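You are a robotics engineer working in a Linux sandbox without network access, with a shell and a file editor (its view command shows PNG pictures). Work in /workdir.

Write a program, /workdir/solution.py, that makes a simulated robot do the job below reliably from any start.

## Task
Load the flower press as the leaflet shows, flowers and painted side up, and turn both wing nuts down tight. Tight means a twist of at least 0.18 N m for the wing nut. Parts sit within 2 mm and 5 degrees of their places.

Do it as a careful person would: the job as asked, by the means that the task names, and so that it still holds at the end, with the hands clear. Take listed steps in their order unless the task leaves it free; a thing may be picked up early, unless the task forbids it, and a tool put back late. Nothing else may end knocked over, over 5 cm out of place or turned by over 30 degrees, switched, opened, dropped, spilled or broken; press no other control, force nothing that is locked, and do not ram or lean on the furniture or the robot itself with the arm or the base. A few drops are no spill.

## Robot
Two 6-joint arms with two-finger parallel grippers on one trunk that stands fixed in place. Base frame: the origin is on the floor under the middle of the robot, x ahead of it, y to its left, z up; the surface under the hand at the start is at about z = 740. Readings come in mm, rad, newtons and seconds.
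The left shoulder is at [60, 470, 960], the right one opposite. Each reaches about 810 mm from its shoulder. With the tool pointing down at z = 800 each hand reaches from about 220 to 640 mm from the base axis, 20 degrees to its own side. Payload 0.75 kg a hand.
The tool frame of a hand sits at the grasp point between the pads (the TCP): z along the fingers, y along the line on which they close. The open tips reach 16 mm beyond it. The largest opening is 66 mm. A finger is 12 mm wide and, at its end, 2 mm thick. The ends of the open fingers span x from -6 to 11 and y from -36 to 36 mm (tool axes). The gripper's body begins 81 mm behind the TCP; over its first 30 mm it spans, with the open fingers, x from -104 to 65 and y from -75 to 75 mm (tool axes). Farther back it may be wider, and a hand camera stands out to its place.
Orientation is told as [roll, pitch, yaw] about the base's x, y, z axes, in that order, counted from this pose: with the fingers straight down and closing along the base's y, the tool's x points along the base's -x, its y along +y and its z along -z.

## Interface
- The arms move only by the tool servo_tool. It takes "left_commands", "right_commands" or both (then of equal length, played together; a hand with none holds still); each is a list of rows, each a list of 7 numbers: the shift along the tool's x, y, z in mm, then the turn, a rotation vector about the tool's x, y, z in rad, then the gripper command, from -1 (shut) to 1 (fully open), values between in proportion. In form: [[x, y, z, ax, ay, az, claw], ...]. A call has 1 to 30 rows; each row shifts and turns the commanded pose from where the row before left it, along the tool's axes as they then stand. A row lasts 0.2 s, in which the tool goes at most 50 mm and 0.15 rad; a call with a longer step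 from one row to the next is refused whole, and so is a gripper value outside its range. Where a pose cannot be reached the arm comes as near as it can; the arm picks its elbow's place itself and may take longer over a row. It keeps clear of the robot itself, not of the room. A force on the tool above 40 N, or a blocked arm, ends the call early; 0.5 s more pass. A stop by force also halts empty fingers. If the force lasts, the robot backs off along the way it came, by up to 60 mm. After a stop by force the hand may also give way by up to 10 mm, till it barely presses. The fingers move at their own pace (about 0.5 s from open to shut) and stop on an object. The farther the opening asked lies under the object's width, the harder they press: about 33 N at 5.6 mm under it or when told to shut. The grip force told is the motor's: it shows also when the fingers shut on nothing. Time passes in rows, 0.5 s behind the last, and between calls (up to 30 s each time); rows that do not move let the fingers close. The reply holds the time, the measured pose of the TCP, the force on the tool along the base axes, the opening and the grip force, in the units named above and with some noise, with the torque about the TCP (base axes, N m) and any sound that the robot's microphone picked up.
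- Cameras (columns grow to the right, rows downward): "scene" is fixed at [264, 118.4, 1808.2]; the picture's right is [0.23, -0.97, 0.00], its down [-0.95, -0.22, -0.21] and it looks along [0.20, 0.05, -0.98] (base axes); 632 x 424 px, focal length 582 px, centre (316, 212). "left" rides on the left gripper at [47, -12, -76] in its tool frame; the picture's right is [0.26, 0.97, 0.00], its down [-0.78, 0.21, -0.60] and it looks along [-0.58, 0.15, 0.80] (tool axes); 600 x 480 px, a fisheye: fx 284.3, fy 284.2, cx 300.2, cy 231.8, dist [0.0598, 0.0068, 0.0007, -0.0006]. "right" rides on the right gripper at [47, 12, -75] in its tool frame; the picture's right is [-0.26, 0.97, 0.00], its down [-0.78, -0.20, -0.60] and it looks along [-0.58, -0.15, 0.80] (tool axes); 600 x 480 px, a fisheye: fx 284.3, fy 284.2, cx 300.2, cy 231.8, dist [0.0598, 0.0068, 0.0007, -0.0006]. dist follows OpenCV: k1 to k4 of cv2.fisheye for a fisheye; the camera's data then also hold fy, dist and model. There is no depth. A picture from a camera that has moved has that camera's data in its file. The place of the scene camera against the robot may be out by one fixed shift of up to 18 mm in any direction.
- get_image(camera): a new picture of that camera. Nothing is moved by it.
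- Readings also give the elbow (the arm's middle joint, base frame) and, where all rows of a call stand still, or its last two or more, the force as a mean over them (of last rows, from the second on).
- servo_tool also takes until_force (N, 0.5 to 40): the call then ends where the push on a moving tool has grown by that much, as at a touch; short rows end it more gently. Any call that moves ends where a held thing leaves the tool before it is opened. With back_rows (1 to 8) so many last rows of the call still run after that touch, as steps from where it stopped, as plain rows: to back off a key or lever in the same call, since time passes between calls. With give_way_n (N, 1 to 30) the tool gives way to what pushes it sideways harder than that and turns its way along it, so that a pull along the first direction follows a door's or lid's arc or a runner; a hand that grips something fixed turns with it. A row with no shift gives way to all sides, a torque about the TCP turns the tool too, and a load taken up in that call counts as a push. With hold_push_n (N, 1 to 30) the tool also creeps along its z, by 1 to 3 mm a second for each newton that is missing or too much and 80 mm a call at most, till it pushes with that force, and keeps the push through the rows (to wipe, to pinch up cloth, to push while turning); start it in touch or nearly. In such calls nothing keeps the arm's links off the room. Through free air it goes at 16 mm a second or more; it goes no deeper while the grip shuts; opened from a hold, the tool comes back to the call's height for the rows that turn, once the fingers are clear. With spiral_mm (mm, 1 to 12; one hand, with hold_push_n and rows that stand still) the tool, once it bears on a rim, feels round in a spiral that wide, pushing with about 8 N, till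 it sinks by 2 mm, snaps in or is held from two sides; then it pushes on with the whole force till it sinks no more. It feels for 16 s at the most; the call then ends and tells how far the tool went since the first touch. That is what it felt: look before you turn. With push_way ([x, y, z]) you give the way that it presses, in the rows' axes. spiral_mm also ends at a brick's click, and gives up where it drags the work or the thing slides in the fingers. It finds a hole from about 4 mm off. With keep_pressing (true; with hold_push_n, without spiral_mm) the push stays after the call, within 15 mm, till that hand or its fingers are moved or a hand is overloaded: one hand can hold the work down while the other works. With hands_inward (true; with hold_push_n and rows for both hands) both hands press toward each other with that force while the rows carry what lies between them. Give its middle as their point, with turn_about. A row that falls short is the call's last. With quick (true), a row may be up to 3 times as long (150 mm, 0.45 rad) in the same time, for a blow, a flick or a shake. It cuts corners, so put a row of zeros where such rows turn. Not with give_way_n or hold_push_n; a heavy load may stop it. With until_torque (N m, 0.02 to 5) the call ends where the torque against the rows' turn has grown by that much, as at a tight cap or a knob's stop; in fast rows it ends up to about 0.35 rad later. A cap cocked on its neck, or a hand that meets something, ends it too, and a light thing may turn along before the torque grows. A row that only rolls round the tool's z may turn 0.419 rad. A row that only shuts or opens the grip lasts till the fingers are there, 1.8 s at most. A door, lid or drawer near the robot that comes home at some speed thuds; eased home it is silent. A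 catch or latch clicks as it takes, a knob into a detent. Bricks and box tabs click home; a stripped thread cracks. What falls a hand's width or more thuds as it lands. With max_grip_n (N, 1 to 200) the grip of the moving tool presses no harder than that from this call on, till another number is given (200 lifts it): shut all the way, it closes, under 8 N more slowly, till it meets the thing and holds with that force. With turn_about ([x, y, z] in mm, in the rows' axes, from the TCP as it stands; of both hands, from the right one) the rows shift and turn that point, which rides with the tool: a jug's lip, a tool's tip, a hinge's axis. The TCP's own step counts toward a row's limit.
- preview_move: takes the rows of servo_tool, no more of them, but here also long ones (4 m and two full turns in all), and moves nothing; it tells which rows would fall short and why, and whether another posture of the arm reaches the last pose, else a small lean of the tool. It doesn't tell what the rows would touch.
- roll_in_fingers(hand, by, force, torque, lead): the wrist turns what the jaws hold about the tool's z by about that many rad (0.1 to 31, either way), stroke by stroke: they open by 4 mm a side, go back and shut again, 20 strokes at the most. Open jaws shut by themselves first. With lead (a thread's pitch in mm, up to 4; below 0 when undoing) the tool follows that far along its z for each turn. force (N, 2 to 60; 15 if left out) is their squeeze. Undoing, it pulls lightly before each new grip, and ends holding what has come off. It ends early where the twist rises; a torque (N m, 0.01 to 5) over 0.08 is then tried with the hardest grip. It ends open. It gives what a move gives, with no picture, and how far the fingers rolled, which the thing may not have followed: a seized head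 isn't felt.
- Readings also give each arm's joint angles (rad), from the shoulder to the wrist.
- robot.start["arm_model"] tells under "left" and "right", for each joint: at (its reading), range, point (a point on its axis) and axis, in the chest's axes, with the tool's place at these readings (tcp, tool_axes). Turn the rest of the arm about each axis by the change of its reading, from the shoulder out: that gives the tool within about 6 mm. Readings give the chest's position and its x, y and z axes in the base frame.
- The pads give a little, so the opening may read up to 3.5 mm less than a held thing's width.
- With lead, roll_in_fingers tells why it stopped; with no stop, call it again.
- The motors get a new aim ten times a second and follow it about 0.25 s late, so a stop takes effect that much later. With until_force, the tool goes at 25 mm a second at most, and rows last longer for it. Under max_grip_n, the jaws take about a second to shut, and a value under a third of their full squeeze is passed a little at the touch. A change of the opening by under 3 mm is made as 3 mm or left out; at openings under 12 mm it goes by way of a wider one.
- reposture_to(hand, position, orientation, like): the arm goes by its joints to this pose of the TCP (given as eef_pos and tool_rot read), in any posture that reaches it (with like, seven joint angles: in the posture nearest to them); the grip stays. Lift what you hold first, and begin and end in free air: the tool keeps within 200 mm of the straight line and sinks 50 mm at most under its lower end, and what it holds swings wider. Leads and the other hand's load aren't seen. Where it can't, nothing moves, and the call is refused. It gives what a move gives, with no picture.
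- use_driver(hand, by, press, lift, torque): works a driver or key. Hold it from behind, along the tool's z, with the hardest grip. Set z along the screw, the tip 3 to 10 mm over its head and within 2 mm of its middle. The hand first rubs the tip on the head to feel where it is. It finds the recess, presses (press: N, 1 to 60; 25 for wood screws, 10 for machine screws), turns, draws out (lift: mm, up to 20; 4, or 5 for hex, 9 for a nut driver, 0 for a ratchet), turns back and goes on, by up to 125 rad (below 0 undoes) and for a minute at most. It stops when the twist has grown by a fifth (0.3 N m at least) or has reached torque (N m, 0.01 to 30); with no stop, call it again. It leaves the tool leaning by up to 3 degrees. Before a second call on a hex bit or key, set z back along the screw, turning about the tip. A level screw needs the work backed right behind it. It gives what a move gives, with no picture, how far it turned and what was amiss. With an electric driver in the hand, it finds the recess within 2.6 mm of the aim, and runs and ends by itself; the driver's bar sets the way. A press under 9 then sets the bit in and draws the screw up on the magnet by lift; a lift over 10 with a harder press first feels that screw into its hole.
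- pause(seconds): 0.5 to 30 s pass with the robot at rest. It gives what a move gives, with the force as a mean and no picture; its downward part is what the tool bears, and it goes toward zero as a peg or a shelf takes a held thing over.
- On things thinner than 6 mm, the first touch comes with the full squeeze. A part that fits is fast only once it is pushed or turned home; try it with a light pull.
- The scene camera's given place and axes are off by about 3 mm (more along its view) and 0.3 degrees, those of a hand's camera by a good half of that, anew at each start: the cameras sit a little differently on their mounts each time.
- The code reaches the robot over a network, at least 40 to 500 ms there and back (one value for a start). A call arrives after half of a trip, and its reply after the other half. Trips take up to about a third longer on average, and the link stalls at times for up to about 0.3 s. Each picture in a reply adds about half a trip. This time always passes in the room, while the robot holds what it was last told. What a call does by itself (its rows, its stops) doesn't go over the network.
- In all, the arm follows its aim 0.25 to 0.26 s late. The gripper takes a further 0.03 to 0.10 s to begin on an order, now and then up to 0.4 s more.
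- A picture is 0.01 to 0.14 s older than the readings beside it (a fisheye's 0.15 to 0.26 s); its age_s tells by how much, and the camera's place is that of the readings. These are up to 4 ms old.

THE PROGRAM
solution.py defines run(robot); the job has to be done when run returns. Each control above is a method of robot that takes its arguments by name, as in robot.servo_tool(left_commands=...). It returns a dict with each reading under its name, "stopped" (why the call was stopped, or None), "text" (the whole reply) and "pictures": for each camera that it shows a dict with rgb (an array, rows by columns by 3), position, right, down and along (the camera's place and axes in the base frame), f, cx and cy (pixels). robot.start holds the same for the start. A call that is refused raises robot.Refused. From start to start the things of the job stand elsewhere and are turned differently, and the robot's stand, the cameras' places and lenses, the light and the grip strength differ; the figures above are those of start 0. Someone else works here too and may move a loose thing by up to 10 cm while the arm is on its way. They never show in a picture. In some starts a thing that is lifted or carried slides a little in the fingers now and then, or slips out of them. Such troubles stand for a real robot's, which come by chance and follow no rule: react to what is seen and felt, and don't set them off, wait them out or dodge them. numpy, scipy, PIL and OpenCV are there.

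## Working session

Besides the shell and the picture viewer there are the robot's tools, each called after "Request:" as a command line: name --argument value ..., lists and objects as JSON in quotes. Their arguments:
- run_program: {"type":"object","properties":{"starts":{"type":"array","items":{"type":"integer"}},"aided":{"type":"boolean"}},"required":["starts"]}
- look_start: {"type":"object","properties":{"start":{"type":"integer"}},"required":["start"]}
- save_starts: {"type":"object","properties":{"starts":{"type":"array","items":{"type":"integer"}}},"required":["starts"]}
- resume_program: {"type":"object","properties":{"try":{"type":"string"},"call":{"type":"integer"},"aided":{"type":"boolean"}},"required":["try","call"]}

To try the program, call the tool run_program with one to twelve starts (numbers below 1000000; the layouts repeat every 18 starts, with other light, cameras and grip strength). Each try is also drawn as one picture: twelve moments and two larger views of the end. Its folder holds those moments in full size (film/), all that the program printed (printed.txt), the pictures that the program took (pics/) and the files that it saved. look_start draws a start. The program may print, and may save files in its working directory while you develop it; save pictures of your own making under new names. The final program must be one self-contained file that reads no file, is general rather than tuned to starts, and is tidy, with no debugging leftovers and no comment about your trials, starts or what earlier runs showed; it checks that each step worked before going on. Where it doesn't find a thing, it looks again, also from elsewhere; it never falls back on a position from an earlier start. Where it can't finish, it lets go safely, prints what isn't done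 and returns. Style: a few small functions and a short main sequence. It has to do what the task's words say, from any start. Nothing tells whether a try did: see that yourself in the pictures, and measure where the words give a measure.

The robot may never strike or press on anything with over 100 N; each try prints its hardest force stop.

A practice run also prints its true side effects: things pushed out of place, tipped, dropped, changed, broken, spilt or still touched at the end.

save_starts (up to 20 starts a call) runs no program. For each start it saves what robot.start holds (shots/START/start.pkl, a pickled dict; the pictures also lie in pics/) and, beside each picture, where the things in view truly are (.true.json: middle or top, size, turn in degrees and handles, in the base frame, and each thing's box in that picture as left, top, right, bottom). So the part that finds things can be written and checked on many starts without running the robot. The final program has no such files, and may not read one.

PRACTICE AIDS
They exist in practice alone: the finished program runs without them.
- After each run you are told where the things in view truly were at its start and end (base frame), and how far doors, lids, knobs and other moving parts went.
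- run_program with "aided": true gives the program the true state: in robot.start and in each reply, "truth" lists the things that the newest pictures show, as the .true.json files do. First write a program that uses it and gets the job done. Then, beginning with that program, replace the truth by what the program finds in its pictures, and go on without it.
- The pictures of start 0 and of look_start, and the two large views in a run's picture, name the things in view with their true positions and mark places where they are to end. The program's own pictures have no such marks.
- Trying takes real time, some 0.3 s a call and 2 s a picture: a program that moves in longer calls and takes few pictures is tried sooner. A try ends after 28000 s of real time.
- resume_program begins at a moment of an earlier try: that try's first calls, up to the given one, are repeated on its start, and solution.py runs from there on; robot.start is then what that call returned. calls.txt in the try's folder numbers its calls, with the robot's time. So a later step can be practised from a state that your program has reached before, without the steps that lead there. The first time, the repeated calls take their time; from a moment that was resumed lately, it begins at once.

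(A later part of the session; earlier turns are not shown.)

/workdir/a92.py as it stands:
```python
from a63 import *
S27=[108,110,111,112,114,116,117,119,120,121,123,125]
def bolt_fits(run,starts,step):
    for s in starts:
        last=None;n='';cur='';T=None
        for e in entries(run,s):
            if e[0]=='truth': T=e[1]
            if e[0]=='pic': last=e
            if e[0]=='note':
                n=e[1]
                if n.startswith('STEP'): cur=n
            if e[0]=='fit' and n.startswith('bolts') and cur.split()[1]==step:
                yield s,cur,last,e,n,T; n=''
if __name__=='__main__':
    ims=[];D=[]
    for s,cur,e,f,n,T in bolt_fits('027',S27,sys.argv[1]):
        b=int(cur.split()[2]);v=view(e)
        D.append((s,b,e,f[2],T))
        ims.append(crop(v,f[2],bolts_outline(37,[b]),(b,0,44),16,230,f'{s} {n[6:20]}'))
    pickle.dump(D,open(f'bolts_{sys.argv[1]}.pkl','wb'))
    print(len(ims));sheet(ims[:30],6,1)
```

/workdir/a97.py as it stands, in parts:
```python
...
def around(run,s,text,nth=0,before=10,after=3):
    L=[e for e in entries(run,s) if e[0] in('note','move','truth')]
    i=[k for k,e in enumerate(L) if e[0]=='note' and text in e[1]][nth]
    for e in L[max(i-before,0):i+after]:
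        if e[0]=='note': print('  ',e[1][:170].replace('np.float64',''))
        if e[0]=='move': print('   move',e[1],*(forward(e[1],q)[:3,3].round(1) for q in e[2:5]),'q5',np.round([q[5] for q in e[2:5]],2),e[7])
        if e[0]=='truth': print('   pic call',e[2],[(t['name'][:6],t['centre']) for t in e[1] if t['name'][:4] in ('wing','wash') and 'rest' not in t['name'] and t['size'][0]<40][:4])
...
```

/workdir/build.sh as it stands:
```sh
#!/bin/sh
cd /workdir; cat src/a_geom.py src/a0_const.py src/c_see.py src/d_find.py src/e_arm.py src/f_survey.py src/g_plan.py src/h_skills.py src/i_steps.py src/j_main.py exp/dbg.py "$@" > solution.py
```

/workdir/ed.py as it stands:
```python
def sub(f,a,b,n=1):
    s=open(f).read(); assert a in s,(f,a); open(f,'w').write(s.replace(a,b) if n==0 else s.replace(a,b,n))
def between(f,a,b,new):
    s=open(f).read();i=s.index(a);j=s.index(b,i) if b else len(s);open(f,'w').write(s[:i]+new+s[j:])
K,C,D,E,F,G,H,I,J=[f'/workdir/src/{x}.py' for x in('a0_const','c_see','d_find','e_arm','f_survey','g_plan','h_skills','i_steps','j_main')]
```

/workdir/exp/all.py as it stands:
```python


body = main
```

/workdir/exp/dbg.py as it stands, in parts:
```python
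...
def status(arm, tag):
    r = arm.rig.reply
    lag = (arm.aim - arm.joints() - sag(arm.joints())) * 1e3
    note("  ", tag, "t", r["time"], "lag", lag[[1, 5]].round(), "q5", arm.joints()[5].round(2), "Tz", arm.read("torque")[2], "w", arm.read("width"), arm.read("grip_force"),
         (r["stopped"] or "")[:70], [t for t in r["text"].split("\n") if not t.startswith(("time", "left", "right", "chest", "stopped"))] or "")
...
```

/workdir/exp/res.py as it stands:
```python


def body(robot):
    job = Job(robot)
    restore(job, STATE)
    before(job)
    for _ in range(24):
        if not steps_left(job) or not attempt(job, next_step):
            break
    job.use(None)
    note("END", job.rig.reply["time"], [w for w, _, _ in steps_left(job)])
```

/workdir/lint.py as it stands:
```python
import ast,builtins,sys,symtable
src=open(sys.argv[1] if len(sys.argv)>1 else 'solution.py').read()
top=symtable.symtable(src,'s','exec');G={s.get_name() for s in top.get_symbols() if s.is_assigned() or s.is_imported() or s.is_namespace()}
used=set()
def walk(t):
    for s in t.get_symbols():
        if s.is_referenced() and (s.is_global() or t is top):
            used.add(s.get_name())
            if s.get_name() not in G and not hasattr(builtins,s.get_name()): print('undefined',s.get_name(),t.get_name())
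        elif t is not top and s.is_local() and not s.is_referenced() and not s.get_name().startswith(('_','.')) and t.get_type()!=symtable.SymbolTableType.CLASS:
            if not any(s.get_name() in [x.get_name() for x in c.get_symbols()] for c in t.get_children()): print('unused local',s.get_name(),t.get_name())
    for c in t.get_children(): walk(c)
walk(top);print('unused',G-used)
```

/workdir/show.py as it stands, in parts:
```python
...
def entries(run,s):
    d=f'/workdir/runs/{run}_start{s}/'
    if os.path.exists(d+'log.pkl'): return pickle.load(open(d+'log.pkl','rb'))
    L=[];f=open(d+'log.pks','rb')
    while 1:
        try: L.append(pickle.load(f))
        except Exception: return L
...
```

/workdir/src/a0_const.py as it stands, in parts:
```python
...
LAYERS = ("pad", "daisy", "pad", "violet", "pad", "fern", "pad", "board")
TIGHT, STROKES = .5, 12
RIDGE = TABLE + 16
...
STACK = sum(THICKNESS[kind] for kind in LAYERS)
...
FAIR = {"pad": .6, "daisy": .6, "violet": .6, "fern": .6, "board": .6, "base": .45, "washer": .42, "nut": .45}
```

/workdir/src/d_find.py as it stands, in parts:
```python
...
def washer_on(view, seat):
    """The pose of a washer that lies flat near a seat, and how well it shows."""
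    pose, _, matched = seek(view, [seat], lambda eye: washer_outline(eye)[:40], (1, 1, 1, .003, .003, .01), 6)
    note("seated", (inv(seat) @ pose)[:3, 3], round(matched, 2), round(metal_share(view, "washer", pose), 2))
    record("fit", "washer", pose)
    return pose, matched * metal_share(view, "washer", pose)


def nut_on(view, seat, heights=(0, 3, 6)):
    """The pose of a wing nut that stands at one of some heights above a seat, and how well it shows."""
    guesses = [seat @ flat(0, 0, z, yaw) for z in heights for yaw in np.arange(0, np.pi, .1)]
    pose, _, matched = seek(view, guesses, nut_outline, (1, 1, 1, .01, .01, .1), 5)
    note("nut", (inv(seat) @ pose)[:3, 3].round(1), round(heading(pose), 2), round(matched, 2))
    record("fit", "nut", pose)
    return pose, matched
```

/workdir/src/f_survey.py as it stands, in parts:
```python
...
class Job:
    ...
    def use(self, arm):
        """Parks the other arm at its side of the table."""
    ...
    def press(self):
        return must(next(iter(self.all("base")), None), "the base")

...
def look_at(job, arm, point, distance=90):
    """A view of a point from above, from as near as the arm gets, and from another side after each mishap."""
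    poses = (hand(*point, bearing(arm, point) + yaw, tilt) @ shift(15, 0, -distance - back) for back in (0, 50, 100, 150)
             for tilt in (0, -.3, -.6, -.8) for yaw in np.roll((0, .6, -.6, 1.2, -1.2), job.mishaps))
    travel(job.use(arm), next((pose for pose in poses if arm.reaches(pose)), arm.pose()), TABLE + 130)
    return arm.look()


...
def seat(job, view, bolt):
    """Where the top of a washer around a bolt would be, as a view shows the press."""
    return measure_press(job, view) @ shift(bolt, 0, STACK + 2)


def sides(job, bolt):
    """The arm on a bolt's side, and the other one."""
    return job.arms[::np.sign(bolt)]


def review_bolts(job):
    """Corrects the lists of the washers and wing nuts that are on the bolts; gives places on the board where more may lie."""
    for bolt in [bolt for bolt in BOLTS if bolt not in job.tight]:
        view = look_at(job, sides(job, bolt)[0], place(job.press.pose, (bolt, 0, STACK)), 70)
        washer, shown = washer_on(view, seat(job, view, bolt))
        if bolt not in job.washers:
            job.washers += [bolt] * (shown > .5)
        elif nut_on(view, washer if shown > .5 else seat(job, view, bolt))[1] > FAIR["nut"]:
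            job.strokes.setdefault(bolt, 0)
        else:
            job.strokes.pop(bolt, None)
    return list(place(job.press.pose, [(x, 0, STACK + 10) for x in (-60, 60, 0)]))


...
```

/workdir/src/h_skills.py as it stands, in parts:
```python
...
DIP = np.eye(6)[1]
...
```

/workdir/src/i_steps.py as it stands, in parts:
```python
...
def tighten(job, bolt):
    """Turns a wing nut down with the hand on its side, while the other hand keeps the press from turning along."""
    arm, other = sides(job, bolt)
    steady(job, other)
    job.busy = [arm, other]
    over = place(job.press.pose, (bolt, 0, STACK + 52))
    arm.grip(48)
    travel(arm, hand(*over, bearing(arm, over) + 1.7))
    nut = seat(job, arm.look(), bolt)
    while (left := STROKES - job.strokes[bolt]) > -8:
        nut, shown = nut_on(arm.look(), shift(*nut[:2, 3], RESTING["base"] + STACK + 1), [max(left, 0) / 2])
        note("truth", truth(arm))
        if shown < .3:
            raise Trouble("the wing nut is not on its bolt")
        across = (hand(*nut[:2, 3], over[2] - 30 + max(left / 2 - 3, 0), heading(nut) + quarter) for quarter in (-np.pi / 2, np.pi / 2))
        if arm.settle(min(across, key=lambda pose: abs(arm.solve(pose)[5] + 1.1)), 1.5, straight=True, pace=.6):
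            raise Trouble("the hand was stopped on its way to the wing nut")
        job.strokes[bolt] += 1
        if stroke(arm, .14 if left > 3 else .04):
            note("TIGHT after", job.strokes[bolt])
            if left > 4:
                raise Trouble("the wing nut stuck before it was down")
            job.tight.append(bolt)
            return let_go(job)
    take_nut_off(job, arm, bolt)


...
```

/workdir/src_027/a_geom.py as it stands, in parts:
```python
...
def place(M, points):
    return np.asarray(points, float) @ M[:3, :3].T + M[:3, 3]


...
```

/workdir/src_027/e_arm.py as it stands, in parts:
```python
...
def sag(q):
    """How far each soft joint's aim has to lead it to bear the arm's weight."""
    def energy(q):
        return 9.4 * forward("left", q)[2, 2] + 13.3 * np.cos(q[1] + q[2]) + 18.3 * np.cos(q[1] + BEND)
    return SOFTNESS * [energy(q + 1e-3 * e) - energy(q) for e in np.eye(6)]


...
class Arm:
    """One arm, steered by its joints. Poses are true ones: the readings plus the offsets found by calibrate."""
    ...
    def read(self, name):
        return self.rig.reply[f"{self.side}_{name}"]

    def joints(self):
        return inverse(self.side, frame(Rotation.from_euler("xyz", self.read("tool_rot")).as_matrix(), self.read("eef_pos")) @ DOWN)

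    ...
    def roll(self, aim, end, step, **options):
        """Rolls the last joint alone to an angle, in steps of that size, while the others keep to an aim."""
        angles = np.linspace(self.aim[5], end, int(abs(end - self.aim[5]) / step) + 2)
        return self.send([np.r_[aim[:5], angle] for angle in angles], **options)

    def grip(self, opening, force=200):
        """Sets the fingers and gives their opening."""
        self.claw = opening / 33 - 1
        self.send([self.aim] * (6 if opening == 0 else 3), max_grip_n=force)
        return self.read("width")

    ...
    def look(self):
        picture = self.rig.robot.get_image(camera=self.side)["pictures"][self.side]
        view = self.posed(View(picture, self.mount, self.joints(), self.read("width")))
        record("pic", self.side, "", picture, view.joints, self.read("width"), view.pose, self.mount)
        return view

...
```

View /workdir/pics/m.png

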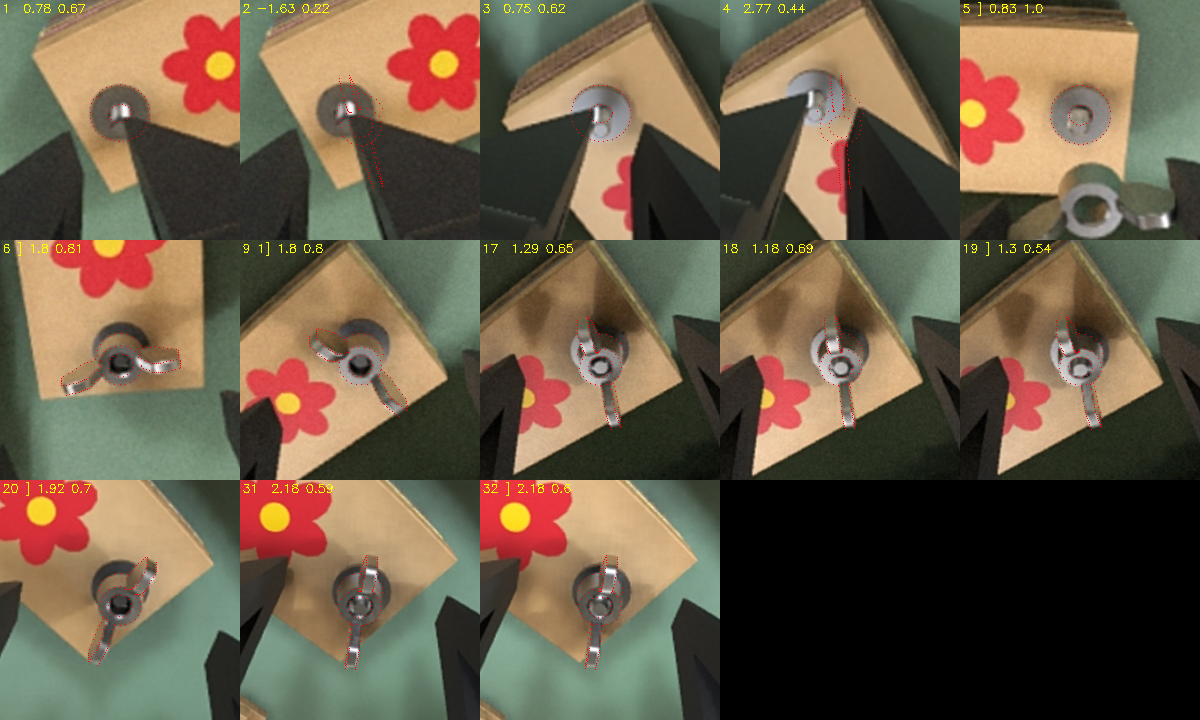

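```bash
cd /workdir && python - <<'EOF'
from ed import *
sub(F,'''        view = look_at(job, sides(job, bolt)[0], place(job.press.pose, (bolt, 0, STACK)), 70)
        washer, shown = washer_on(view, seat(job, view, bolt))
        if bolt not in job.washers:
            job.washers += [bolt] * (shown > .5)
        elif nut_on(view, washer if shown > .5 else seat(job, view, bolt))[1] > FAIR["nut"]:
''','''        arm = job.use(sides(job, bolt)[0])
        arm.grip(66)
        view = look_at(job, arm, place(job.press.pose, (bolt, 0, STACK)), 70)
        if bolt not in job.washers:
            job.washers += [bolt] * (washer_on(view, seat(job, view, bolt))[1] > .5)
        elif nut_on(view, seat(job, view, bolt))[1] > FAIR["nut"]:
''')
EOF
sed -i 's/job.washers += \[bolt\] \* (washer_on(view, seat(job, view, bolt))\[1\] > .5)/job.washers += [bolt] if washer_on(view, seat(job, view, bolt))[1] > .5 else []/' src/f_survey.py
cat > exp/t1.py <<'EOF'
STATE = "/workdir/runs/028_start119/state_269.pkl"
TIGHT = .75
def before(job):
    for a in job.arms: a.aim = a.joints() + sag(a.joints())
    job.tight, job.strokes, job.busy = [], {-70: 12, 70: 13}, []
_send = Arm.send
def stroke(arm, step):
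    arm.grip(20)
    aim, careful, tight = arm.aim + .008 * DIP, 0, False
    while not tight and arm.aim[5] < (2.5 if careful > 0 else 2.1):
        stopped = arm.roll(aim, arm.aim[5] + .03 if careful > 0 else min(arm.aim[5] + 3 * step, 2.2), step, until_torque=.17)
        torque = arm.read("torque")[2]
        status(arm, "roll %s %s" % (arm.read("contact_force"), arm.read("torque")))
        careful = 6 if stopped or torque > .3 else careful - 1
        tight = torque > TIGHT
    arm.look()
    arm.roll(aim, arm.joints()[5] - .3, .1)
    arm.grip(48)
    arm.roll(aim - .008 * DIP, -1.7, .4)
    return tight
EOF
./build.sh exp/res.py exp/t1.py
```

```text
(no output)
```

Request:
resume_program --try "028_start119" --call 1086 --aided true

```text
start 119: the program ran to its end; ended at 2643 s after 166 calls; force stops 0; side effects: none; picture: runs/029_start119/film.png
truly, at the start (base frame, mm): press base middle [329.0, 298.0, 771.0], turned -89.0 degrees; cardboard pad middle [561.0, 249.0, 756.0], turned 8.0 degrees; daisy blotter middle [546.0, -99.0, 755.0], turned -4.0 degrees; cardboard pad middle [543.0, -184.0, 756.0], turned -5.0 degrees; violet blotter middle [534.0, 503.0, 755.0], turned 8.0 degrees; cardboard pad middle [552.0, 334.0, 756.0], turned 7.0 degrees; fern blotter middle [549.0, -14.0, 755.0], turned -3.0 degrees; cardboard pad middle [543.0, 418.0, 756.0], turned 5.0 degrees; painted board middle [434.0, -307.0, 755.0], turned -6.0 degrees; washer middle [422.0, 236.0, 755.0], turned -73.0 degrees; washer middle [416.0, 89.0, 755.0], turned -91.0 degrees; wing nut middle [405.0, -62.0, 747.0], turned 21.0 degrees; wing nut middle [559.0, 54.0, 747.0], turned -173.0 degrees; washer rest middle [415.0, 257.0, 747.0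], turned -73.0 degrees; drying rest middle [548.0, 375.0, 747.0], turned -84.0 degrees; washer rest middle [416.0, 67.0, 747.0], turned -91.0 degrees
truly, at the end (base frame, mm): press base middle [273.0, 3.0, 771.0], turned -89.0 degrees; cardboard pad middle [274.0, 3.0, 777.0], turned -89.0 degrees; daisy blotter middle [272.0, 3.0, 759.0], turned 91.0 degrees; cardboard pad middle [272.0, 3.0, 756.0], turned 91.0 degrees; violet blotter middle [273.0, 2.0, 766.0], turned -89.0 degrees; cardboard pad middle [273.0, 4.0, 770.0], turned -89.0 degrees; fern blotter middle [273.0, 3.0, 773.0], turned 91.0 degrees; cardboard pad middle [273.0, 4.0, 763.0], turned -89.0 degrees; painted board middle [273.0, 3.0, 785.0], turned 91.0 degrees; washer middle [271.0, 74.0, 792.0], turned 179.0 degrees; wing nut middle [272.0, 73.0, 801.0], turned -22.0 degrees; wing nut middle [274.0, -67.0, 801.0], turned -64.0 degrees; drying rest middle [548.0, 379.0, 747.0], turned -84.0 degrees; washer rest middle [415.0, 257.0, 747.0], turned -73.0 degrees
```

```bash
cd /workdir && cut -c1-150 runs/029_start119/notes.txt | sed 's/np.float64//g' | grep -v "^stopped" | head -120
```

```text
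STEP tighten -70 t 2368.2 call 0
press [-1.43  2.64  0.75  0.26  3.5   6.79] 0.57
press [ 2.31 -0.14 -0.02 -0.15  0.57 -8.6 ] 0.64
nut [-0.9 -0.2  0.4] 2.44 0.8
truth [([275.0, 1.0, 771.0], -87.0), ([272.0, 71.0, 801.0], -16.0), ([278.0, -69.0, 802.0], 50.0)]
   roll [2.9, 2.2, -0.6] [-0.05, 0.1, 0.01] t 2416.5 lag [9. 1.] q5 0.4 Tz 0.01 w 19.6 0.0  
   roll [-0.3, -1.2, 0.5] [-0.2, 0.23, -0.04] t 2418.0 lag [9. 0.] q5 0.52 Tz -0.04 w 19.6 0.1  
   roll [-2.1, -2.4, -1.0] [0.29, -0.3, 0.08] t 2419.7 lag [ 9. 13.] q5 0.63 Tz 0.08 w 19.6 0.1  
   roll [0.4, 1.1, -0.8] [-0.06, 0.06, 0.03] t 2421.4 lag [9. 5.] q5 0.76 Tz 0.03 w 19.6 0.1  
   roll [5.4, 8.1, -0.3] [-0.31, 0.24, -0.02] t 2423.1 lag [9. 4.] q5 0.88 Tz -0.02 w 19.6 0.0  
   roll [2.7, 1.8, -0.5] [-0.13, 0.19, 0.02] t 2424.7 lag [8. 8.] q5 0.99 Tz 0.02 w 19.7 0.6  
   roll [3.9, 3.0, 2.1] [-0.32, 0.24, 0.19] t 2426.2 lag [ 9. 14.] q5 1.11 Tz 0.19 w 20.2 2.9  
   roll [-3.1, -6.2, 0.5] [0.12, 0.0, 0.24] t 2428.3 lag [ 9. 22.] q5 1.22 Tz 0.24 w 20.9 5.0  
   roll [4.2, 4.5, 3.0] [-0.45, 0.14, 0.5] t 2430.8 lag [ 8. 25.] q5 1.34 Tz 0.5 w 21.2 6.2  
   roll [-1.8, -3.4, 0.3] [0.29, -0.12, 0.36] t 2431.8 lag [ 9. 34.] q5 1.36 Tz 0.36 w 21.2 6.2  
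   roll [-0.7, -2.3, 0.5] [0.14, -0.01, 0.3] t 2432.9 lag [ 8. 21.] q5 1.4 Tz 0.3 w 21.4 5.8  
   roll [3.8, 5.8, 4.0] [-0.49, 0.19, 0.45] t 2434.0 lag [ 8. 28.] q5 1.42 Tz 0.45 w 21.4 5.4  
   roll [-4.1, -8.2, 0.2] [0.19, -0.02, 0.28] t 2435.1 lag [ 9. 25.] q5 1.46 Tz 0.28 w 21.4 5.7  
   roll [2.0, 2.4, 1.2] [-0.4, 0.17, 0.43] t 2436.1 lag [ 9. 24.] q5 1.49 Tz 0.43 w 21.4 5.6  
   roll [-0.7, -2.0, 1.2] [-0.25, 0.06, 0.45] t 2437.2 lag [ 9. 31.] q5 1.51 Tz 0.45 w 21.4 5.6  
   roll [5.1, 6.7, 4.7] [-0.47, 0.19, 0.45] t 2438.3 lag [ 9. 29.] q5 1.54 Tz 0.45 w 21.4 5.8  
   roll [1.7, -0.7, 2.3] [-0.14, 0.07, 0.44] t 2439.3 lag [ 9. 28.] q5 1.57 Tz 0.44 w 21.4 5.9  
   roll [-1.0, -2.6, 1.6] [0.2, 0.01, 0.3] t 2440.4 lag [ 8. 25.] q5 1.61 Tz 0.3 w 21.4 6.0  
   roll [-2.4, -7.0, -0.3] [0.31, -0.03, 0.29] t 2441.5 lag [ 9. 20.] q5 1.64 Tz 0.29 w 21.4 6.2  
   roll [2.7, 2.5, 3.2] [-0.44, 0.19, 0.46] t 2442.6 lag [ 9. 25.] q5 1.67 Tz 0.46 w 21.4 6.4  
   roll [2.1, 1.9, 3.2] [-0.47, 0.19, 0.47] t 2443.7 lag [ 9. 30.] q5 1.69 Tz 0.47 w 21.6 6.5  
   roll [-2.7, -6.7, 0.3] [0.23, -0.35, 0.48] t 2444.9 lag [10. 35.] q5 1.72 Tz 0.48 w 21.8 6.7  
   roll [-1.1, -4.4, -0.1] [0.12, 0.02, 0.41] t 2446.0 lag [ 9. 25.] q5 1.76 Tz 0.41 w 21.8 7.1  
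   roll [2.3, 1.4, 2.7] [-0.27, 0.05, 0.48] t 2447.1 lag [ 8. 27.] q5 1.79 Tz 0.48 w 21.8 6.7  
   roll [1.8, 1.1, 3.1] [-0.4, 0.16, 0.51] t 2448.3 lag [ 8. 29.] q5 1.81 Tz 0.51 w 21.8 6.7  
   roll [3.8, 5.5, 3.1] [-0.45, 0.11, 0.53] t 2449.4 lag [ 9. 34.] q5 1.84 Tz 0.53 w 21.8 6.9  
   roll [3.0, 1.4, 4.1] [-0.46, 0.25, 0.52] t 2450.5 lag [ 9. 28.] q5 1.87 Tz 0.52 w 21.8 7.0  
   roll [-1.4, -3.0, 1.2] [-0.05, 0.0, 0.54] t 2451.5 lag [ 9. 29.] q5 1.9 Tz 0.54 w 21.8 7.3  
   roll [1.1, 2.0, 1.4] [-0.2, -0.01, 0.54] t 2452.6 lag [ 9. 33.] q5 1.93 Tz 0.54 w 21.8 7.1  
   roll [-0.4, -1.9, 1.3] [-0.07, -0.06, 0.49] t 2453.7 lag [ 9. 31.] q5 1.96 Tz 0.49 w 21.8 6.9  
   roll [0.0, -1.9, 0.6] [-0.14, 0.04, 0.54] t 2454.7 lag [ 9. 31.] q5 1.99 Tz 0.54 w 21.8 6.7  
   roll [0.0, -2.6, 0.6] [-0.09, -0.07, 0.47] t 2455.8 lag [10. 34.] q5 2.02 Tz 0.47 w 21.8 6.8  
   roll [1.4, 2.1, 0.8] [-0.31, 0.09, 0.54] t 2456.9 lag [10. 36.] q5 2.05 Tz 0.54 w 21.8 6.8  
   roll [-0.6, -1.7, 2.2] [-0.3, 0.09, 0.56] t 2458.0 lag [ 9. 38.] q5 2.07 Tz 0.56 w 21.8 6.9  
   roll [-1.2, -2.6, 0.9] [-0.04, -0.06, 0.56] t 2459.1 lag [ 9. 34.] q5 2.11 Tz 0.56 w 21.8 7.0  
   roll [0.3, -2.3, 2.3] [-0.26, 0.07, 0.52] t 2460.2 lag [ 9. 38.] q5 2.13 Tz 0.52 w 21.8 6.9  
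   roll [-0.3, -1.8, 3.9] [-0.22, 0.03, 0.54] t 2461.2 lag [10. 36.] q5 2.17 Tz 0.54 w 21.8 6.8  
   roll [-0.2, -1.1, 2.9] [-0.07, -0.07, 0.53] t 2462.3 lag [10. 37.] q5 2.19 Tz 0.53 w 21.8 7.1  
   roll [-0.2, -2.5, 0.8] [-0.15, 0.01, 0.56] t 2463.4 lag [10. 33.] q5 2.23 Tz 0.56 w 21.8 7.6  
   roll [-1.4, -2.7, 0.6] [-0.1, -0.01, 0.56] t 2464.5 lag [10. 38.] q5 2.25 Tz 0.56 w 21.8 7.1  
   roll [0.3, -1.7, 1.1] [-0.14, 0.05, 0.58] t 2465.6 lag [10. 32.] q5 2.29 Tz 0.58 w 21.8 7.1  
   roll [0.2, -1.8, 0.6] [-0.1, -0.06, 0.54] t 2466.6 lag [10. 39.] q5 2.31 Tz 0.54 w 21.8 6.6  
   roll [1.1, -1.9, 1.5] [-0.06, -0.01, 0.6] t 2467.7 lag [ 9. 33.] q5 2.35 Tz 0.6 w 21.8 7.2  
   roll [-1.0, -2.4, 1.0] [-0.09, -0.04, 0.57] t 2468.8 lag [10. 40.] q5 2.37 Tz 0.57 w 21.8 6.8  
   roll [0.1, -1.8, 1.3] [-0.12, 0.0, 0.6] t 2469.8 lag [10. 38.] q5 2.4 Tz 0.6 w 21.8 6.6  
   roll [-0.8, -2.2, 1.1] [-0.1, -0.01, 0.57] t 2470.9 lag [10. 37.] q5 2.44 Tz 0.57 w 21.8 7.5  
   roll [-0.8, -2.4, 0.1] [-0.06, 0.02, 0.62] t 2472.0 lag [10. 39.] q5 2.46 Tz 0.62 w 21.9 8.0  
nut [-1.1  0.6  0.5] 1.13 0.64
truth [([274.0, 2.0, 771.0], -88.0), ([271.0, 72.0, 801.0], -16.0), ([277.0, -68.0, 801.0], -25.0)]
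   roll [0.0, 0.8, -1.5] [0.14, -0.02, -0.02] t 2491.4 lag [11.  0.] q5 -1.43 Tz -0.02 w 20.2 0.1  
   roll [1.3, 2.2, -0.5] [-0.04, 0.13, 0.0] t 2493.1 lag [11.  1.] q5 -1.31 Tz 0.0 w 20.2 0.1  
   roll [5.2, 8.7, -0.7] [-0.11, 0.08, 0.0] t 2494.7 lag [11.  2.] q5 -1.19 Tz 0.0 w 20.2 0.0  
   roll [0.3, 0.3, -1.6] [0.09, 0.01, -0.01] t 2496.4 lag [11. -2.] q5 -1.07 Tz -0.01 w 20.2 0.1  
   roll [2.7, 5.1, -0.9] [0.01, 0.11, -0.01] t 2498.1 lag [11. -4.] q5 -0.94 Tz -0.01 w 20.2 0.0  
   roll [-1.1, -2.8, -2.0] [0.12, 0.0, -0.03] t 2499.9 lag [12. -0.] q5 -0.83 Tz -0.03 w 20.2 0.1  
   roll [-0.9, 0.5, -1.1] [0.35, -0.11, -0.01] t 2501.6 lag [12.  5.] q5 -0.71 Tz -0.01 w 20.4 0.4  
   roll [-2.2, -4.6, -0.9] [0.35, -0.12, -0.07] t 2503.4 lag [24.  0.] q5 -0.64 Tz -0.07 w 20.6 0.0 stopped in row 5 (right hand): the torque grew by 
   roll [1.5, 2.3, -3.5] [-0.06, 0.09, 0.01] t 2504.9 lag [12.  3.] q5 -0.62 Tz 0.01 w 20.6 0.1  
   roll [1.5, 3.8, -2.3] [-0.28, 0.17, 0.05] t 2506.0 lag [12.  3.] q5 -0.59 Tz 0.05 w 20.6 0.1  
   roll [1.6, 4.2, -1.9] [-0.3, 0.15, 0.04] t 2507.1 lag [13.  5.] q5 -0.56 Tz 0.04 w 20.6 0.1  
   roll [0.0, 1.0, -1.2] [-0.18, 0.1, 0.04] t 2508.2 lag [13.  9.] q5 -0.53 Tz 0.04 w 20.6 0.1  
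   roll [-0.8, -1.2, -2.7] [0.25, -0.29, 0.1] t 2509.2 lag [14. 16.] q5 -0.51 Tz 0.1 w 20.7 0.8  
   roll [-0.1, -0.2, -3.4] [0.34, -0.11, 0.09] t 2510.3 lag [13. 13.] q5 -0.48 Tz 0.09 w 21.2 2.3  
   roll [2.5, 3.6, 1.1] [-0.29, 0.12, -0.01] t 2511.7 lag [24.  0.] q5 -0.47 Tz -0.01 w 20.7 0.4 stopped in row 4 (right hand): the torque grew by the
   roll [1.6, 2.0, -4.5] [0.28, -0.31, 0.19] t 2512.8 lag [15. 23.] q5 -0.47 Tz 0.19 w 20.9 1.1  
   roll [2.9, 4.0, -0.1] [-0.35, 0.17, 0.04] t 2514.2 lag [24.  0.] q5 -0.46 Tz 0.04 w 20.9 1.2 stopped in row 2 (right hand): the torque grew by the 
   roll [5.4, 10.4, 1.5] [-0.4, 0.24, 0.27] t 2515.3 lag [14. 21.] q5 -0.45 Tz 0.27 w 21.1 1.6  
   roll [3.2, 3.4, -2.3] [-0.06, -0.11, 0.47] t 2516.4 lag [14. 36.] q5 -0.43 Tz 0.47 w 21.1 1.2  
   roll [3.8, 6.3, -1.9] [-0.37, 0.06, 0.46] t 2517.4 lag [15. 35.] q5 -0.4 Tz 0.46 w 21.1 1.2  
   roll [6.1, 9.0, -1.7] [-0.28, 0.03, 0.48] t 2518.6 lag [15. 33.] q5 -0.37 Tz 0.48 w 21.1 2.0  
   roll [2.9, 4.5, -2.8] [-0.13, -0.08, 0.47] t 2519.7 lag [15. 40.] q5 -0.35 Tz 0.47 w 21.1 1.4  
   roll [2.8, 4.3, -3.3] [-0.19, -0.05, 0.46] t 2520.8 lag [16. 42.] q5 -0.32 Tz 0.46 w 21.1 1.9  
   roll [1.0, 1.1, -3.2] [0.07, -0.11, 0.45] t 2521.9 lag [17. 41.] q5 -0.29 Tz 0.45 w 21.2 1.4  
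   roll [2.9, 4.3, -1.8] [-0.13, -0.07, 0.47] t 2523.0 lag [17. 40.] q5 -0.26 Tz 0.47 w 21.2 2.3  
   roll [-1.6, -4.2, -5.2] [0.3, -0.36, 0.48] t 2524.1 lag [17. 39.] q5 -0.22 Tz 0.48 w 21.2 1.9  
   roll [-2.1, -3.9, -5.3] [0.26, -0.3, 0.46] t 2525.2 lag [17. 40.] q5 -0.2 Tz 0.46 w 21.2 2.0  
   roll [-1.9, -3.4, -3.6] [0.26, -0.21, 0.41] t 2526.2 lag [17. 40.] q5 -0.17 Tz 0.41 w 21.2 2.4  
   roll [-0.7, -3.5, -3.8] [0.3, -0.21, 0.43] t 2527.3 lag [17. 37.] q5 -0.13 Tz 0.43 w 21.2 3.1  
   roll [-1.0, -4.2, -2.3] [0.31, -0.22, 0.48] t 2528.4 lag [17. 40.] q5 -0.11 Tz 0.48 w 21.4 2.7  
   roll [-2.1, -4.7, -3.9] [0.27, -0.23, 0.51] t 2529.4 lag [17. 41.] q5 -0.08 Tz 0.51 w 21.4 2.3  
   roll [-1.3, -4.8, -1.4] [0.2, -0.09, 0.5] t 2530.5 lag [17. 40.] q5 -0.05 Tz 0.5 w 21.4 2.4  
   roll [-1.4, -5.2, -3.1] [0.28, -0.19, 0.47] t 2531.6 lag [17. 38.] q5 -0.01 Tz 0.47 w 21.4 2.7  
   roll [-1.3, -4.6, -3.8] [0.29, -0.18, 0.48] t 2532.7 lag [17. 43.] q5 0.01 Tz 0.48 w 21.4 2.6  
   roll [-1.5, -4.3, -1.2] [0.31, -0.15, 0.71] t 2533.8 lag [16. 53.] q5 0.03 Tz 0.71 w 21.4 2.4  
   roll [-0.9, -3.4, -1.1] [0.51, -0.01, 0.97] t 2534.8 lag [16. 73.] q5 0.04 Tz 0.97 w 21.6 2.9  
TIGHT after 14
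STEP tighten 70 t 2546.9 call 122
press [  0.71   2.47  -0.01  -0.94   0.04 -21.83] 0.77
press [-0.24 -0.07 -0.05 -0.24  0.97 -1.79] 0.79
nut [0.7 0.5 0.5] 1.28 0.76
truth [([272.0, 2.0, 771.0], -88.0), ([270.0, 72.0, 801.0], -17.0), ([274.0, -68.0, 801.0], -63.0)]
   roll [-1.7, 3.0, 0.5] [-0.25, -0.17, -0.03] t 2599.6 lag [8. 4.] q5 -0.75 Tz -0.03 w 19.6 0.2  
   roll [-0.1, 1.7, 1.4] [-0.07, 0.05, 0.08] t 2601.2 lag [8. 7.] q5 -0.64 Tz 0.08 w 19.6 0.0  
   roll [-3.7, 4.7, 0.3] [-0.18, -0.14, -0.01] t 2602.9 lag [ 8. -5.] q5 -0.51 Tz -0.01 w 19.6 0.0  
   roll [-2.2, 2.9, 1.0] [-0.11, -0.15, -0.02] t 2605.0 lag [8. 3.] q5 -0.39 Tz -0.02 w 19.6 0.0  
   roll [-2.3, 4.3, 1.2] [-0.1, -0.18, 0.0] t 2606.7 lag [ 7. -1.] q5 -0.27 Tz 0.0 w 19.6 0.1  
   roll [-2.0, 4.4, 0.1] [-0.08, -0.15, 0.01] t 2608.7 lag [7. 1.] q5 -0.15 Tz 0.01 w 19.6 0.0  
   roll [-2.1, 2.5, 0.9] [0.08, 0.17, 0.25] t 2611.2 lag [ 7. 16.] q5 -0.05 Tz 0.25 w 20.1 1.5  
   roll [3.1, -8.6, 2.7] [0.31, 0.31, 0.42] t 2612.8 lag [ 7. 31.] q5 0.06 Tz 0.42 w 20.7 4.1  
   roll [0.1, -2.4, 1.6] [0.17, 0.05, 0.59] t 2613.9 lag [ 7. 45.] q5 0.08 Tz 0.59 w 21.2 5.5  
   roll [-0.7, -3.2, 2.7] [0.28, 0.06, 0.92] t 2615.0 lag [ 7. 65.] q5 0.09 Tz 0.92 w 21.2 5.5  
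TIGHT after 14
END 2642.5 []
```

```bash
cd /workdir && cat > a109.py <<'EOF'
from a92 import *
def T(run,s,sl):
    L=[e for e in entries(run,s) if e[0]=='truth']
    for e in L[sl]: print(run,e[2],e[3],[(t['name'][:5],t['centre'],t['yaw']) for t in e[1] if 'nut' in t['name'] or 'base' in t['name'] or 'board' in t['name']])
T('028',119,slice(-18,None));T('029',119,slice(None))
L=[e for e in entries('029',119) if e[0]=='truth'];print([t for t in L[0][1] if 'nut' in t['name']][0])
EOF
python a109.py; cat runs/029_start119/calls.txt | sed -n '1080,1092p'
```

```text
028 212 None [('press', [277.0, -1.0, 771.0], -87.0), ('cardb', [276.0, 0.0, 777.0], -87.0), ('cardb', [276.0, 0.0, 756.0], 93.0), ('cardb', [276.0, 0.0, 770.0], -88.0), ('cardb', [276.0, 0.0, 763.0], -87.0), ('paint', [277.0, -2.0, 785.0], 93.0), ('wing ', [273.0, 69.0, 807.0], 21.0), ('wing ', [280.0, -71.0, 803.0], 164.0)]
028 220 None [('press', [277.0, -1.0, 771.0], -87.0), ('cardb', [276.0, 0.0, 777.0], -87.0), ('cardb', [276.0, 0.0, 756.0], 93.0), ('cardb', [276.0, 0.0, 770.0], -88.0), ('cardb', [276.0, 0.0, 763.0], -87.0), ('paint', [277.0, -2.0, 785.0], 93.0), ('wing ', [273.0, 69.0, 807.0], 21.0), ('wing ', [280.0, -71.0, 802.0], -22.0)]
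028 237 None [('press', [277.0, -1.0, 771.0], -87.0), ('cardb', [276.0, 0.0, 777.0], -87.0), ('cardb', [276.0, 0.0, 756.0], 93.0), ('cardb', [276.0, 0.0, 770.0], -88.0), ('cardb', [276.0, 0.0, 763.0], -88.0), ('paint', [277.0, -2.0, 785.0], 93.0), ('wing ', [273.0, 69.0, 807.0], 21.0), ('wing ', [280.0, -71.0, 802.0], 164.0)]
028 275 None [('press', [276.0, -1.0, 771.0], -88.0), ('cardb', [275.0, 0.0, 777.0], -88.0), ('cardb', [275.0, 0.0, 756.0], 92.0), ('cardb', [275.0, 0.0, 770.0], -88.0), ('cardb', [275.0, 0.0, 763.0], -88.0), ('paint', [277.0, -2.0, 785.0], 93.0), ('wing ', [273.0, 69.0, 807.0], 20.0), ('wing ', [279.0, -70.0, 801.0], 47.0)]
028 285 None [('press', [276.0, 0.0, 771.0], -88.0), ('cardb', [275.0, 0.0, 777.0], -88.0), ('cardb', [275.0, 1.0, 756.0], 92.0), ('cardb', [275.0, 1.0, 770.0], -88.0), ('cardb', [275.0, 1.0, 763.0], -88.0), ('paint', [276.0, -1.0, 785.0], 92.0), ('wing ', [273.0, 70.0, 807.0], 20.0), ('wing ', [278.0, -70.0, 801.0], 46.0)]
028 286 None [('press', [276.0, 0.0, 771.0], -88.0), ('cardb', [275.0, 0.0, 777.0], -88.0), ('cardb', [275.0, 1.0, 756.0], 92.0), ('cardb', [275.0, 1.0, 770.0], -88.0), ('cardb', [275.0, 1.0, 763.0], -88.0), ('paint', [276.0, -1.0, 785.0], 92.0), ('wing ', [273.0, 70.0, 807.0], 20.0), ('wing ', [278.0, -70.0, 801.0], 46.0)]
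028 298 None [('press', [276.0, 0.0, 771.0], -88.0), ('cardb', [276.0, 1.0, 777.0], -88.0), ('cardb', [276.0, 1.0, 756.0], 92.0), ('cardb', [276.0, 1.0, 770.0], -88.0), ('cardb', [276.0, 1.0, 763.0], -88.0), ('paint', [277.0, -1.0, 785.0], 92.0), ('wing ', [274.0, 70.0, 806.0], -148.0), ('wing ', [279.0, -70.0, 801.0], 46.0)]
028 306 None [('press', [277.0, 0.0, 771.0], -88.0), ('cardb', [276.0, 1.0, 777.0], -89.0), ('cardb', [276.0, 1.0, 756.0], 91.0), ('cardb', [276.0, 1.0, 770.0], -89.0), ('cardb', [276.0, 1.0, 763.0], -89.0), ('paint', [277.0, 0.0, 785.0], 92.0), ('wing ', [275.0, 70.0, 806.0], 30.0), ('wing ', [279.0, -70.0, 801.0], 46.0)]
028 314 None [('press', [277.0, 0.0, 771.0], -88.0), ('cardb', [276.0, 1.0, 777.0], -89.0), ('cardb', [276.0, 1.0, 756.0], 91.0), ('cardb', [276.0, 1.0, 770.0], -89.0), ('cardb', [276.0, 1.0, 763.0], -89.0), ('paint', [277.0, 0.0, 785.0], 92.0), ('wing ', [275.0, 70.0, 805.0], -147.0), ('wing ', [279.0, -70.0, 801.0], 46.0)]
028 322 None [('press', [277.0, 0.0, 771.0], -88.0), ('cardb', [277.0, 1.0, 777.0], -89.0), ('cardb', [277.0, 1.0, 756.0], 91.0), ('cardb', [277.0, 1.0, 770.0], -89.0), ('cardb', [277.0, 1.0, 763.0], -89.0), ('paint', [278.0, 0.0, 785.0], 92.0), ('wing ', [276.0, 70.0, 805.0], 31.0), ('wing ', [279.0, -69.0, 801.0], 46.0)]
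028 330 None [('press', [278.0, 0.0, 771.0], -89.0), ('cardb', [277.0, 1.0, 777.0], -89.0), ('cardb', [277.0, 1.0, 756.0], 91.0), ('cardb', [277.0, 1.0, 770.0], -89.0), ('cardb', [277.0, 1.0, 763.0], -89.0), ('paint', [278.0, 0.0, 785.0], 92.0), ('wing ', [276.0, 70.0, 804.0], -148.0), ('wing ', [279.0, -70.0, 801.0], 46.0)]
028 339 None [('press', [278.0, 0.0, 771.0], -89.0), ('cardb', [277.0, 1.0, 777.0], -90.0), ('cardb', [277.0, 1.0, 756.0], 91.0), ('cardb', [277.0, 1.0, 770.0], -89.0), ('cardb', [277.0, 1.0, 763.0], -89.0), ('paint', [278.0, 0.0, 785.0], 92.0), ('wing ', [276.0, 70.0, 804.0], 31.0), ('wing ', [279.0, -70.0, 801.0], 46.0)]
028 347 None [('press', [278.0, 0.0, 771.0], -89.0), ('cardb', [278.0, 1.0, 777.0], -90.0), ('cardb', [277.0, 1.0, 756.0], 91.0), ('cardb', [278.0, 1.0, 770.0], -89.0), ('cardb', [278.0, 1.0, 763.0], -89.0), ('paint', [278.0, 0.0, 785.0], 92.0), ('wing ', [277.0, 70.0, 803.0], -148.0), ('wing ', [280.0, -70.0, 801.0], 46.0)]
028 355 None [('press', [278.0, 0.0, 771.0], -89.0), ('cardb', [278.0, 1.0, 777.0], -90.0), ('cardb', [278.0, 1.0, 756.0], 91.0), ('cardb', [278.0, 1.0, 770.0], -89.0), ('cardb', [278.0, 1.0, 763.0], -89.0), ('paint', [279.0, 0.0, 785.0], 92.0), ('wing ', [277.0, 70.0, 803.0], 32.0), ('wing ', [280.0, -70.0, 801.0], 45.0)]
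028 363 None [('press', [279.0, 0.0, 771.0], -89.0), ('cardb', [278.0, 1.0, 777.0], -90.0), ('cardb', [278.0, 1.0, 756.0], 91.0), ('cardb', [278.0, 1.0, 770.0], -89.0), ('cardb', [278.0, 1.0, 763.0], -89.0), ('paint', [279.0, -1.0, 785.0], 92.0), ('wing ', [277.0, 70.0, 802.0], -147.0), ('wing ', [280.0, -70.0, 801.0], 45.0)]
028 376 None [('press', [278.0, 1.0, 771.0], -89.0), ('cardb', [278.0, 1.0, 777.0], -90.0), ('cardb', [278.0, 1.0, 756.0], 91.0), ('cardb', [278.0, 1.0, 770.0], -89.0), ('cardb', [278.0, 1.0, 763.0], -89.0), ('paint', [278.0, 0.0, 785.0], 92.0), ('wing ', [277.0, 71.0, 802.0], 31.0), ('wing ', [280.0, -69.0, 801.0], 46.0)]
028 391 None [('press', [278.0, 0.0, 771.0], -89.0), ('cardb', [278.0, 1.0, 777.0], -90.0), ('cardb', [278.0, 1.0, 756.0], 91.0), ('cardb', [278.0, 1.0, 770.0], -89.0), ('cardb', [278.0, 1.0, 763.0], -89.0), ('paint', [278.0, 0.0, 785.0], 92.0), ('wing ', [277.0, 70.0, 801.0], -146.0), ('wing ', [280.0, -70.0, 801.0], 46.0)]
028 404 None [('press', [279.0, 1.0, 771.0], -89.0), ('cardb', [278.0, 1.0, 776.0], -90.0), ('cardb', [278.0, 1.0, 756.0], 91.0), ('cardb', [278.0, 1.0, 770.0], -89.0), ('cardb', [278.0, 1.0, 763.0], -89.0), ('paint', [279.0, 0.0, 784.0], 92.0), ('wing ', [277.0, 71.0, 801.0], 35.0), ('wing ', [280.0, -69.0, 801.0], 45.0)]
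029 2 None [('press', [275.0, 1.0, 771.0], -88.0), ('cardb', [276.0, 0.0, 777.0], -88.0), ('cardb', [275.0, 1.0, 756.0], 92.0), ('cardb', [275.0, 1.0, 770.0], -88.0), ('cardb', [275.0, 1.0, 763.0], -88.0), ('paint', [275.0, 0.0, 785.0], 93.0), ('wing ', [272.0, 70.0, 801.0], -16.0), ('wing ', [278.0, -69.0, 801.0], 49.0)]
029 14 None [('press', [275.0, 1.0, 771.0], -87.0), ('cardb', [275.0, 0.0, 777.0], -87.0), ('cardb', [274.0, 1.0, 756.0], 93.0), ('cardb', [274.0, 1.0, 770.0], -87.0), ('cardb', [274.0, 1.0, 763.0], -87.0), ('paint', [275.0, 0.0, 785.0], 94.0), ('wing ', [272.0, 71.0, 801.0], -16.0), ('wing ', [278.0, -69.0, 802.0], 50.0)]
029 15 None [('press', [275.0, 1.0, 771.0], -87.0), ('cardb', [275.0, 0.0, 777.0], -87.0), ('cardb', [274.0, 1.0, 756.0], 93.0), ('cardb', [274.0, 1.0, 770.0], -87.0), ('cardb', [274.0, 1.0, 763.0], -87.0), ('paint', [275.0, 0.0, 785.0], 94.0), ('wing ', [272.0, 71.0, 801.0], -16.0), ('wing ', [278.0, -69.0, 802.0], 50.0)]
029 68 None [('press', [274.0, 2.0, 771.0], -88.0), ('cardb', [274.0, 2.0, 770.0], -88.0), ('paint', [274.0, 1.0, 784.0], 93.0), ('wing ', [271.0, 72.0, 801.0], -16.0), ('wing ', [277.0, -68.0, 801.0], -25.0)]
029 72 None [('press', [274.0, 2.0, 771.0], -88.0), ('cardb', [275.0, 1.0, 777.0], -88.0), ('cardb', [273.0, 2.0, 756.0], 92.0), ('cardb', [274.0, 2.0, 770.0], -88.0), ('cardb', [274.0, 2.0, 763.0], -88.0), ('paint', [274.0, 1.0, 784.0], 93.0), ('wing ', [271.0, 72.0, 801.0], -16.0), ('wing ', [277.0, -68.0, 801.0], -25.0)]
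029 115 None [('press', [273.0, 2.0, 771.0], -88.0), ('cardb', [273.0, 1.0, 777.0], -88.0), ('cardb', [272.0, 2.0, 770.0], -88.0), ('cardb', [272.0, 2.0, 763.0], -88.0), ('paint', [273.0, 1.0, 785.0], 92.0), ('wing ', [271.0, 72.0, 801.0], -17.0), ('wing ', [275.0, -68.0, 802.0], -63.0)]
029 127 None [('press', [273.0, 2.0, 771.0], -88.0), ('cardb', [272.0, 2.0, 756.0], 92.0), ('cardb', [272.0, 3.0, 770.0], -88.0), ('cardb', [272.0, 3.0, 763.0], -88.0), ('paint', [273.0, 1.0, 785.0], 92.0), ('wing ', [271.0, 72.0, 801.0], -16.0), ('wing ', [275.0, -68.0, 801.0], -63.0)]
029 139 None [('press', [272.0, 2.0, 771.0], -88.0), ('cardb', [272.0, 2.0, 756.0], 92.0), ('cardb', [272.0, 3.0, 770.0], -88.0), ('cardb', [272.0, 3.0, 763.0], -89.0), ('paint', [272.0, 2.0, 784.0], 92.0), ('wing ', [270.0, 72.0, 801.0], -17.0), ('wing ', [274.0, -68.0, 801.0], -63.0)]
029 140 None [('press', [272.0, 2.0, 771.0], -88.0), ('cardb', [272.0, 2.0, 756.0], 92.0), ('cardb', [272.0, 3.0, 770.0], -88.0), ('cardb', [272.0, 3.0, 763.0], -89.0), ('paint', [272.0, 2.0, 784.0], 92.0), ('wing ', [270.0, 72.0, 801.0], -17.0), ('wing ', [274.0, -68.0, 801.0], -63.0)]
029 155 None [('press', [273.0, 3.0, 771.0], -89.0), ('cardb', [274.0, 3.0, 776.0], -89.0), ('cardb', [272.0, 4.0, 756.0], 91.0), ('cardb', [272.0, 4.0, 770.0], -89.0), ('cardb', [272.0, 4.0, 763.0], -89.0), ('paint', [273.0, 3.0, 784.0], 91.0), ('wing ', [272.0, 73.0, 801.0], -23.0), ('wing ', [274.0, -67.0, 801.0], -64.0)]
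{'name': 'wing nut', 'centre': [272.0, 70.0, 801.0], 'size': [34.0, 14.0, 18.0], 'yaw': -16.0, 'tilt': 0, 'foot_top_z': [792.0, 810.0]}
1080 2349.1 s servo_tool
1081 2350.7 s servo_tool
1082 2352.8 s servo_tool
1083 2354.5 s servo_tool
1084 2359.6 s servo_tool
1085 2361.4 s servo_tool
1086 2368.2 s servo_tool
1087 2373.1 s servo_tool
1088 2373.3 s get_image
1089 2374.8 s servo_tool
1090 2380.3 s servo_tool
1091 2382.3 s servo_tool
1092 2384.4 s servo_tool
```

```bash
cd /workdir && python - <<'EOF'
from ed import *
between(H,'def stroke(',None,'''def stroke(arm, step):
    """Pushes the wings round with the fingers' edges; tells whether the twist rose well beyond that at which the nut still turned."""
    arm.grip(20)
    aim, careful, limit, torque = arm.aim + .008 * DIP, 0, TIGHT, 0
    while torque < limit and arm.aim[5] < (2.5 if careful > 0 else 2.1):
        before = arm.joints()[5]
        stopped = arm.roll(aim, arm.aim[5] + .02 if careful > 0 else min(arm.aim[5] + 15 * step, 2.2), step, until_torque=.17)
        torque = arm.read("torque")[2]
        (stopped or torque > .25) and status(arm, "roll")
        careful = 6 if stopped or torque > .3 else careful - 1
        if arm.joints()[5] - before > .016:
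            limit = np.clip(torque + .3, TIGHT, TIGHT + .2)
    arm.roll(aim, arm.joints()[5] - .3, .1)
    arm.grip(48)
    arm.roll(aim - .008 * DIP, -1.7, .4)
    return torque >= limit
''')
sub(K,'TIGHT, STROKES = .5, 12','TIGHT, STROKES = .65, 12')
sub(I,'''    nut = seat(job, arm.look(), bolt)
''','''    nut, stops = seat(job, arm.look(), bolt), 0
''')
sub(I,'''        if stroke(arm, .14 if left > 3 else .04):
''','''        stops = stops + 1 if stroke(arm, .14 if left > 3 else .04) else 0
        if stops == 2:
''')
sub(I,'if left > 4:','if left > 3:')
EOF
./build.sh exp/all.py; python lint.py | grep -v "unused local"
```

```text
unused {'plate_outline', 'run', 'restore'}
```

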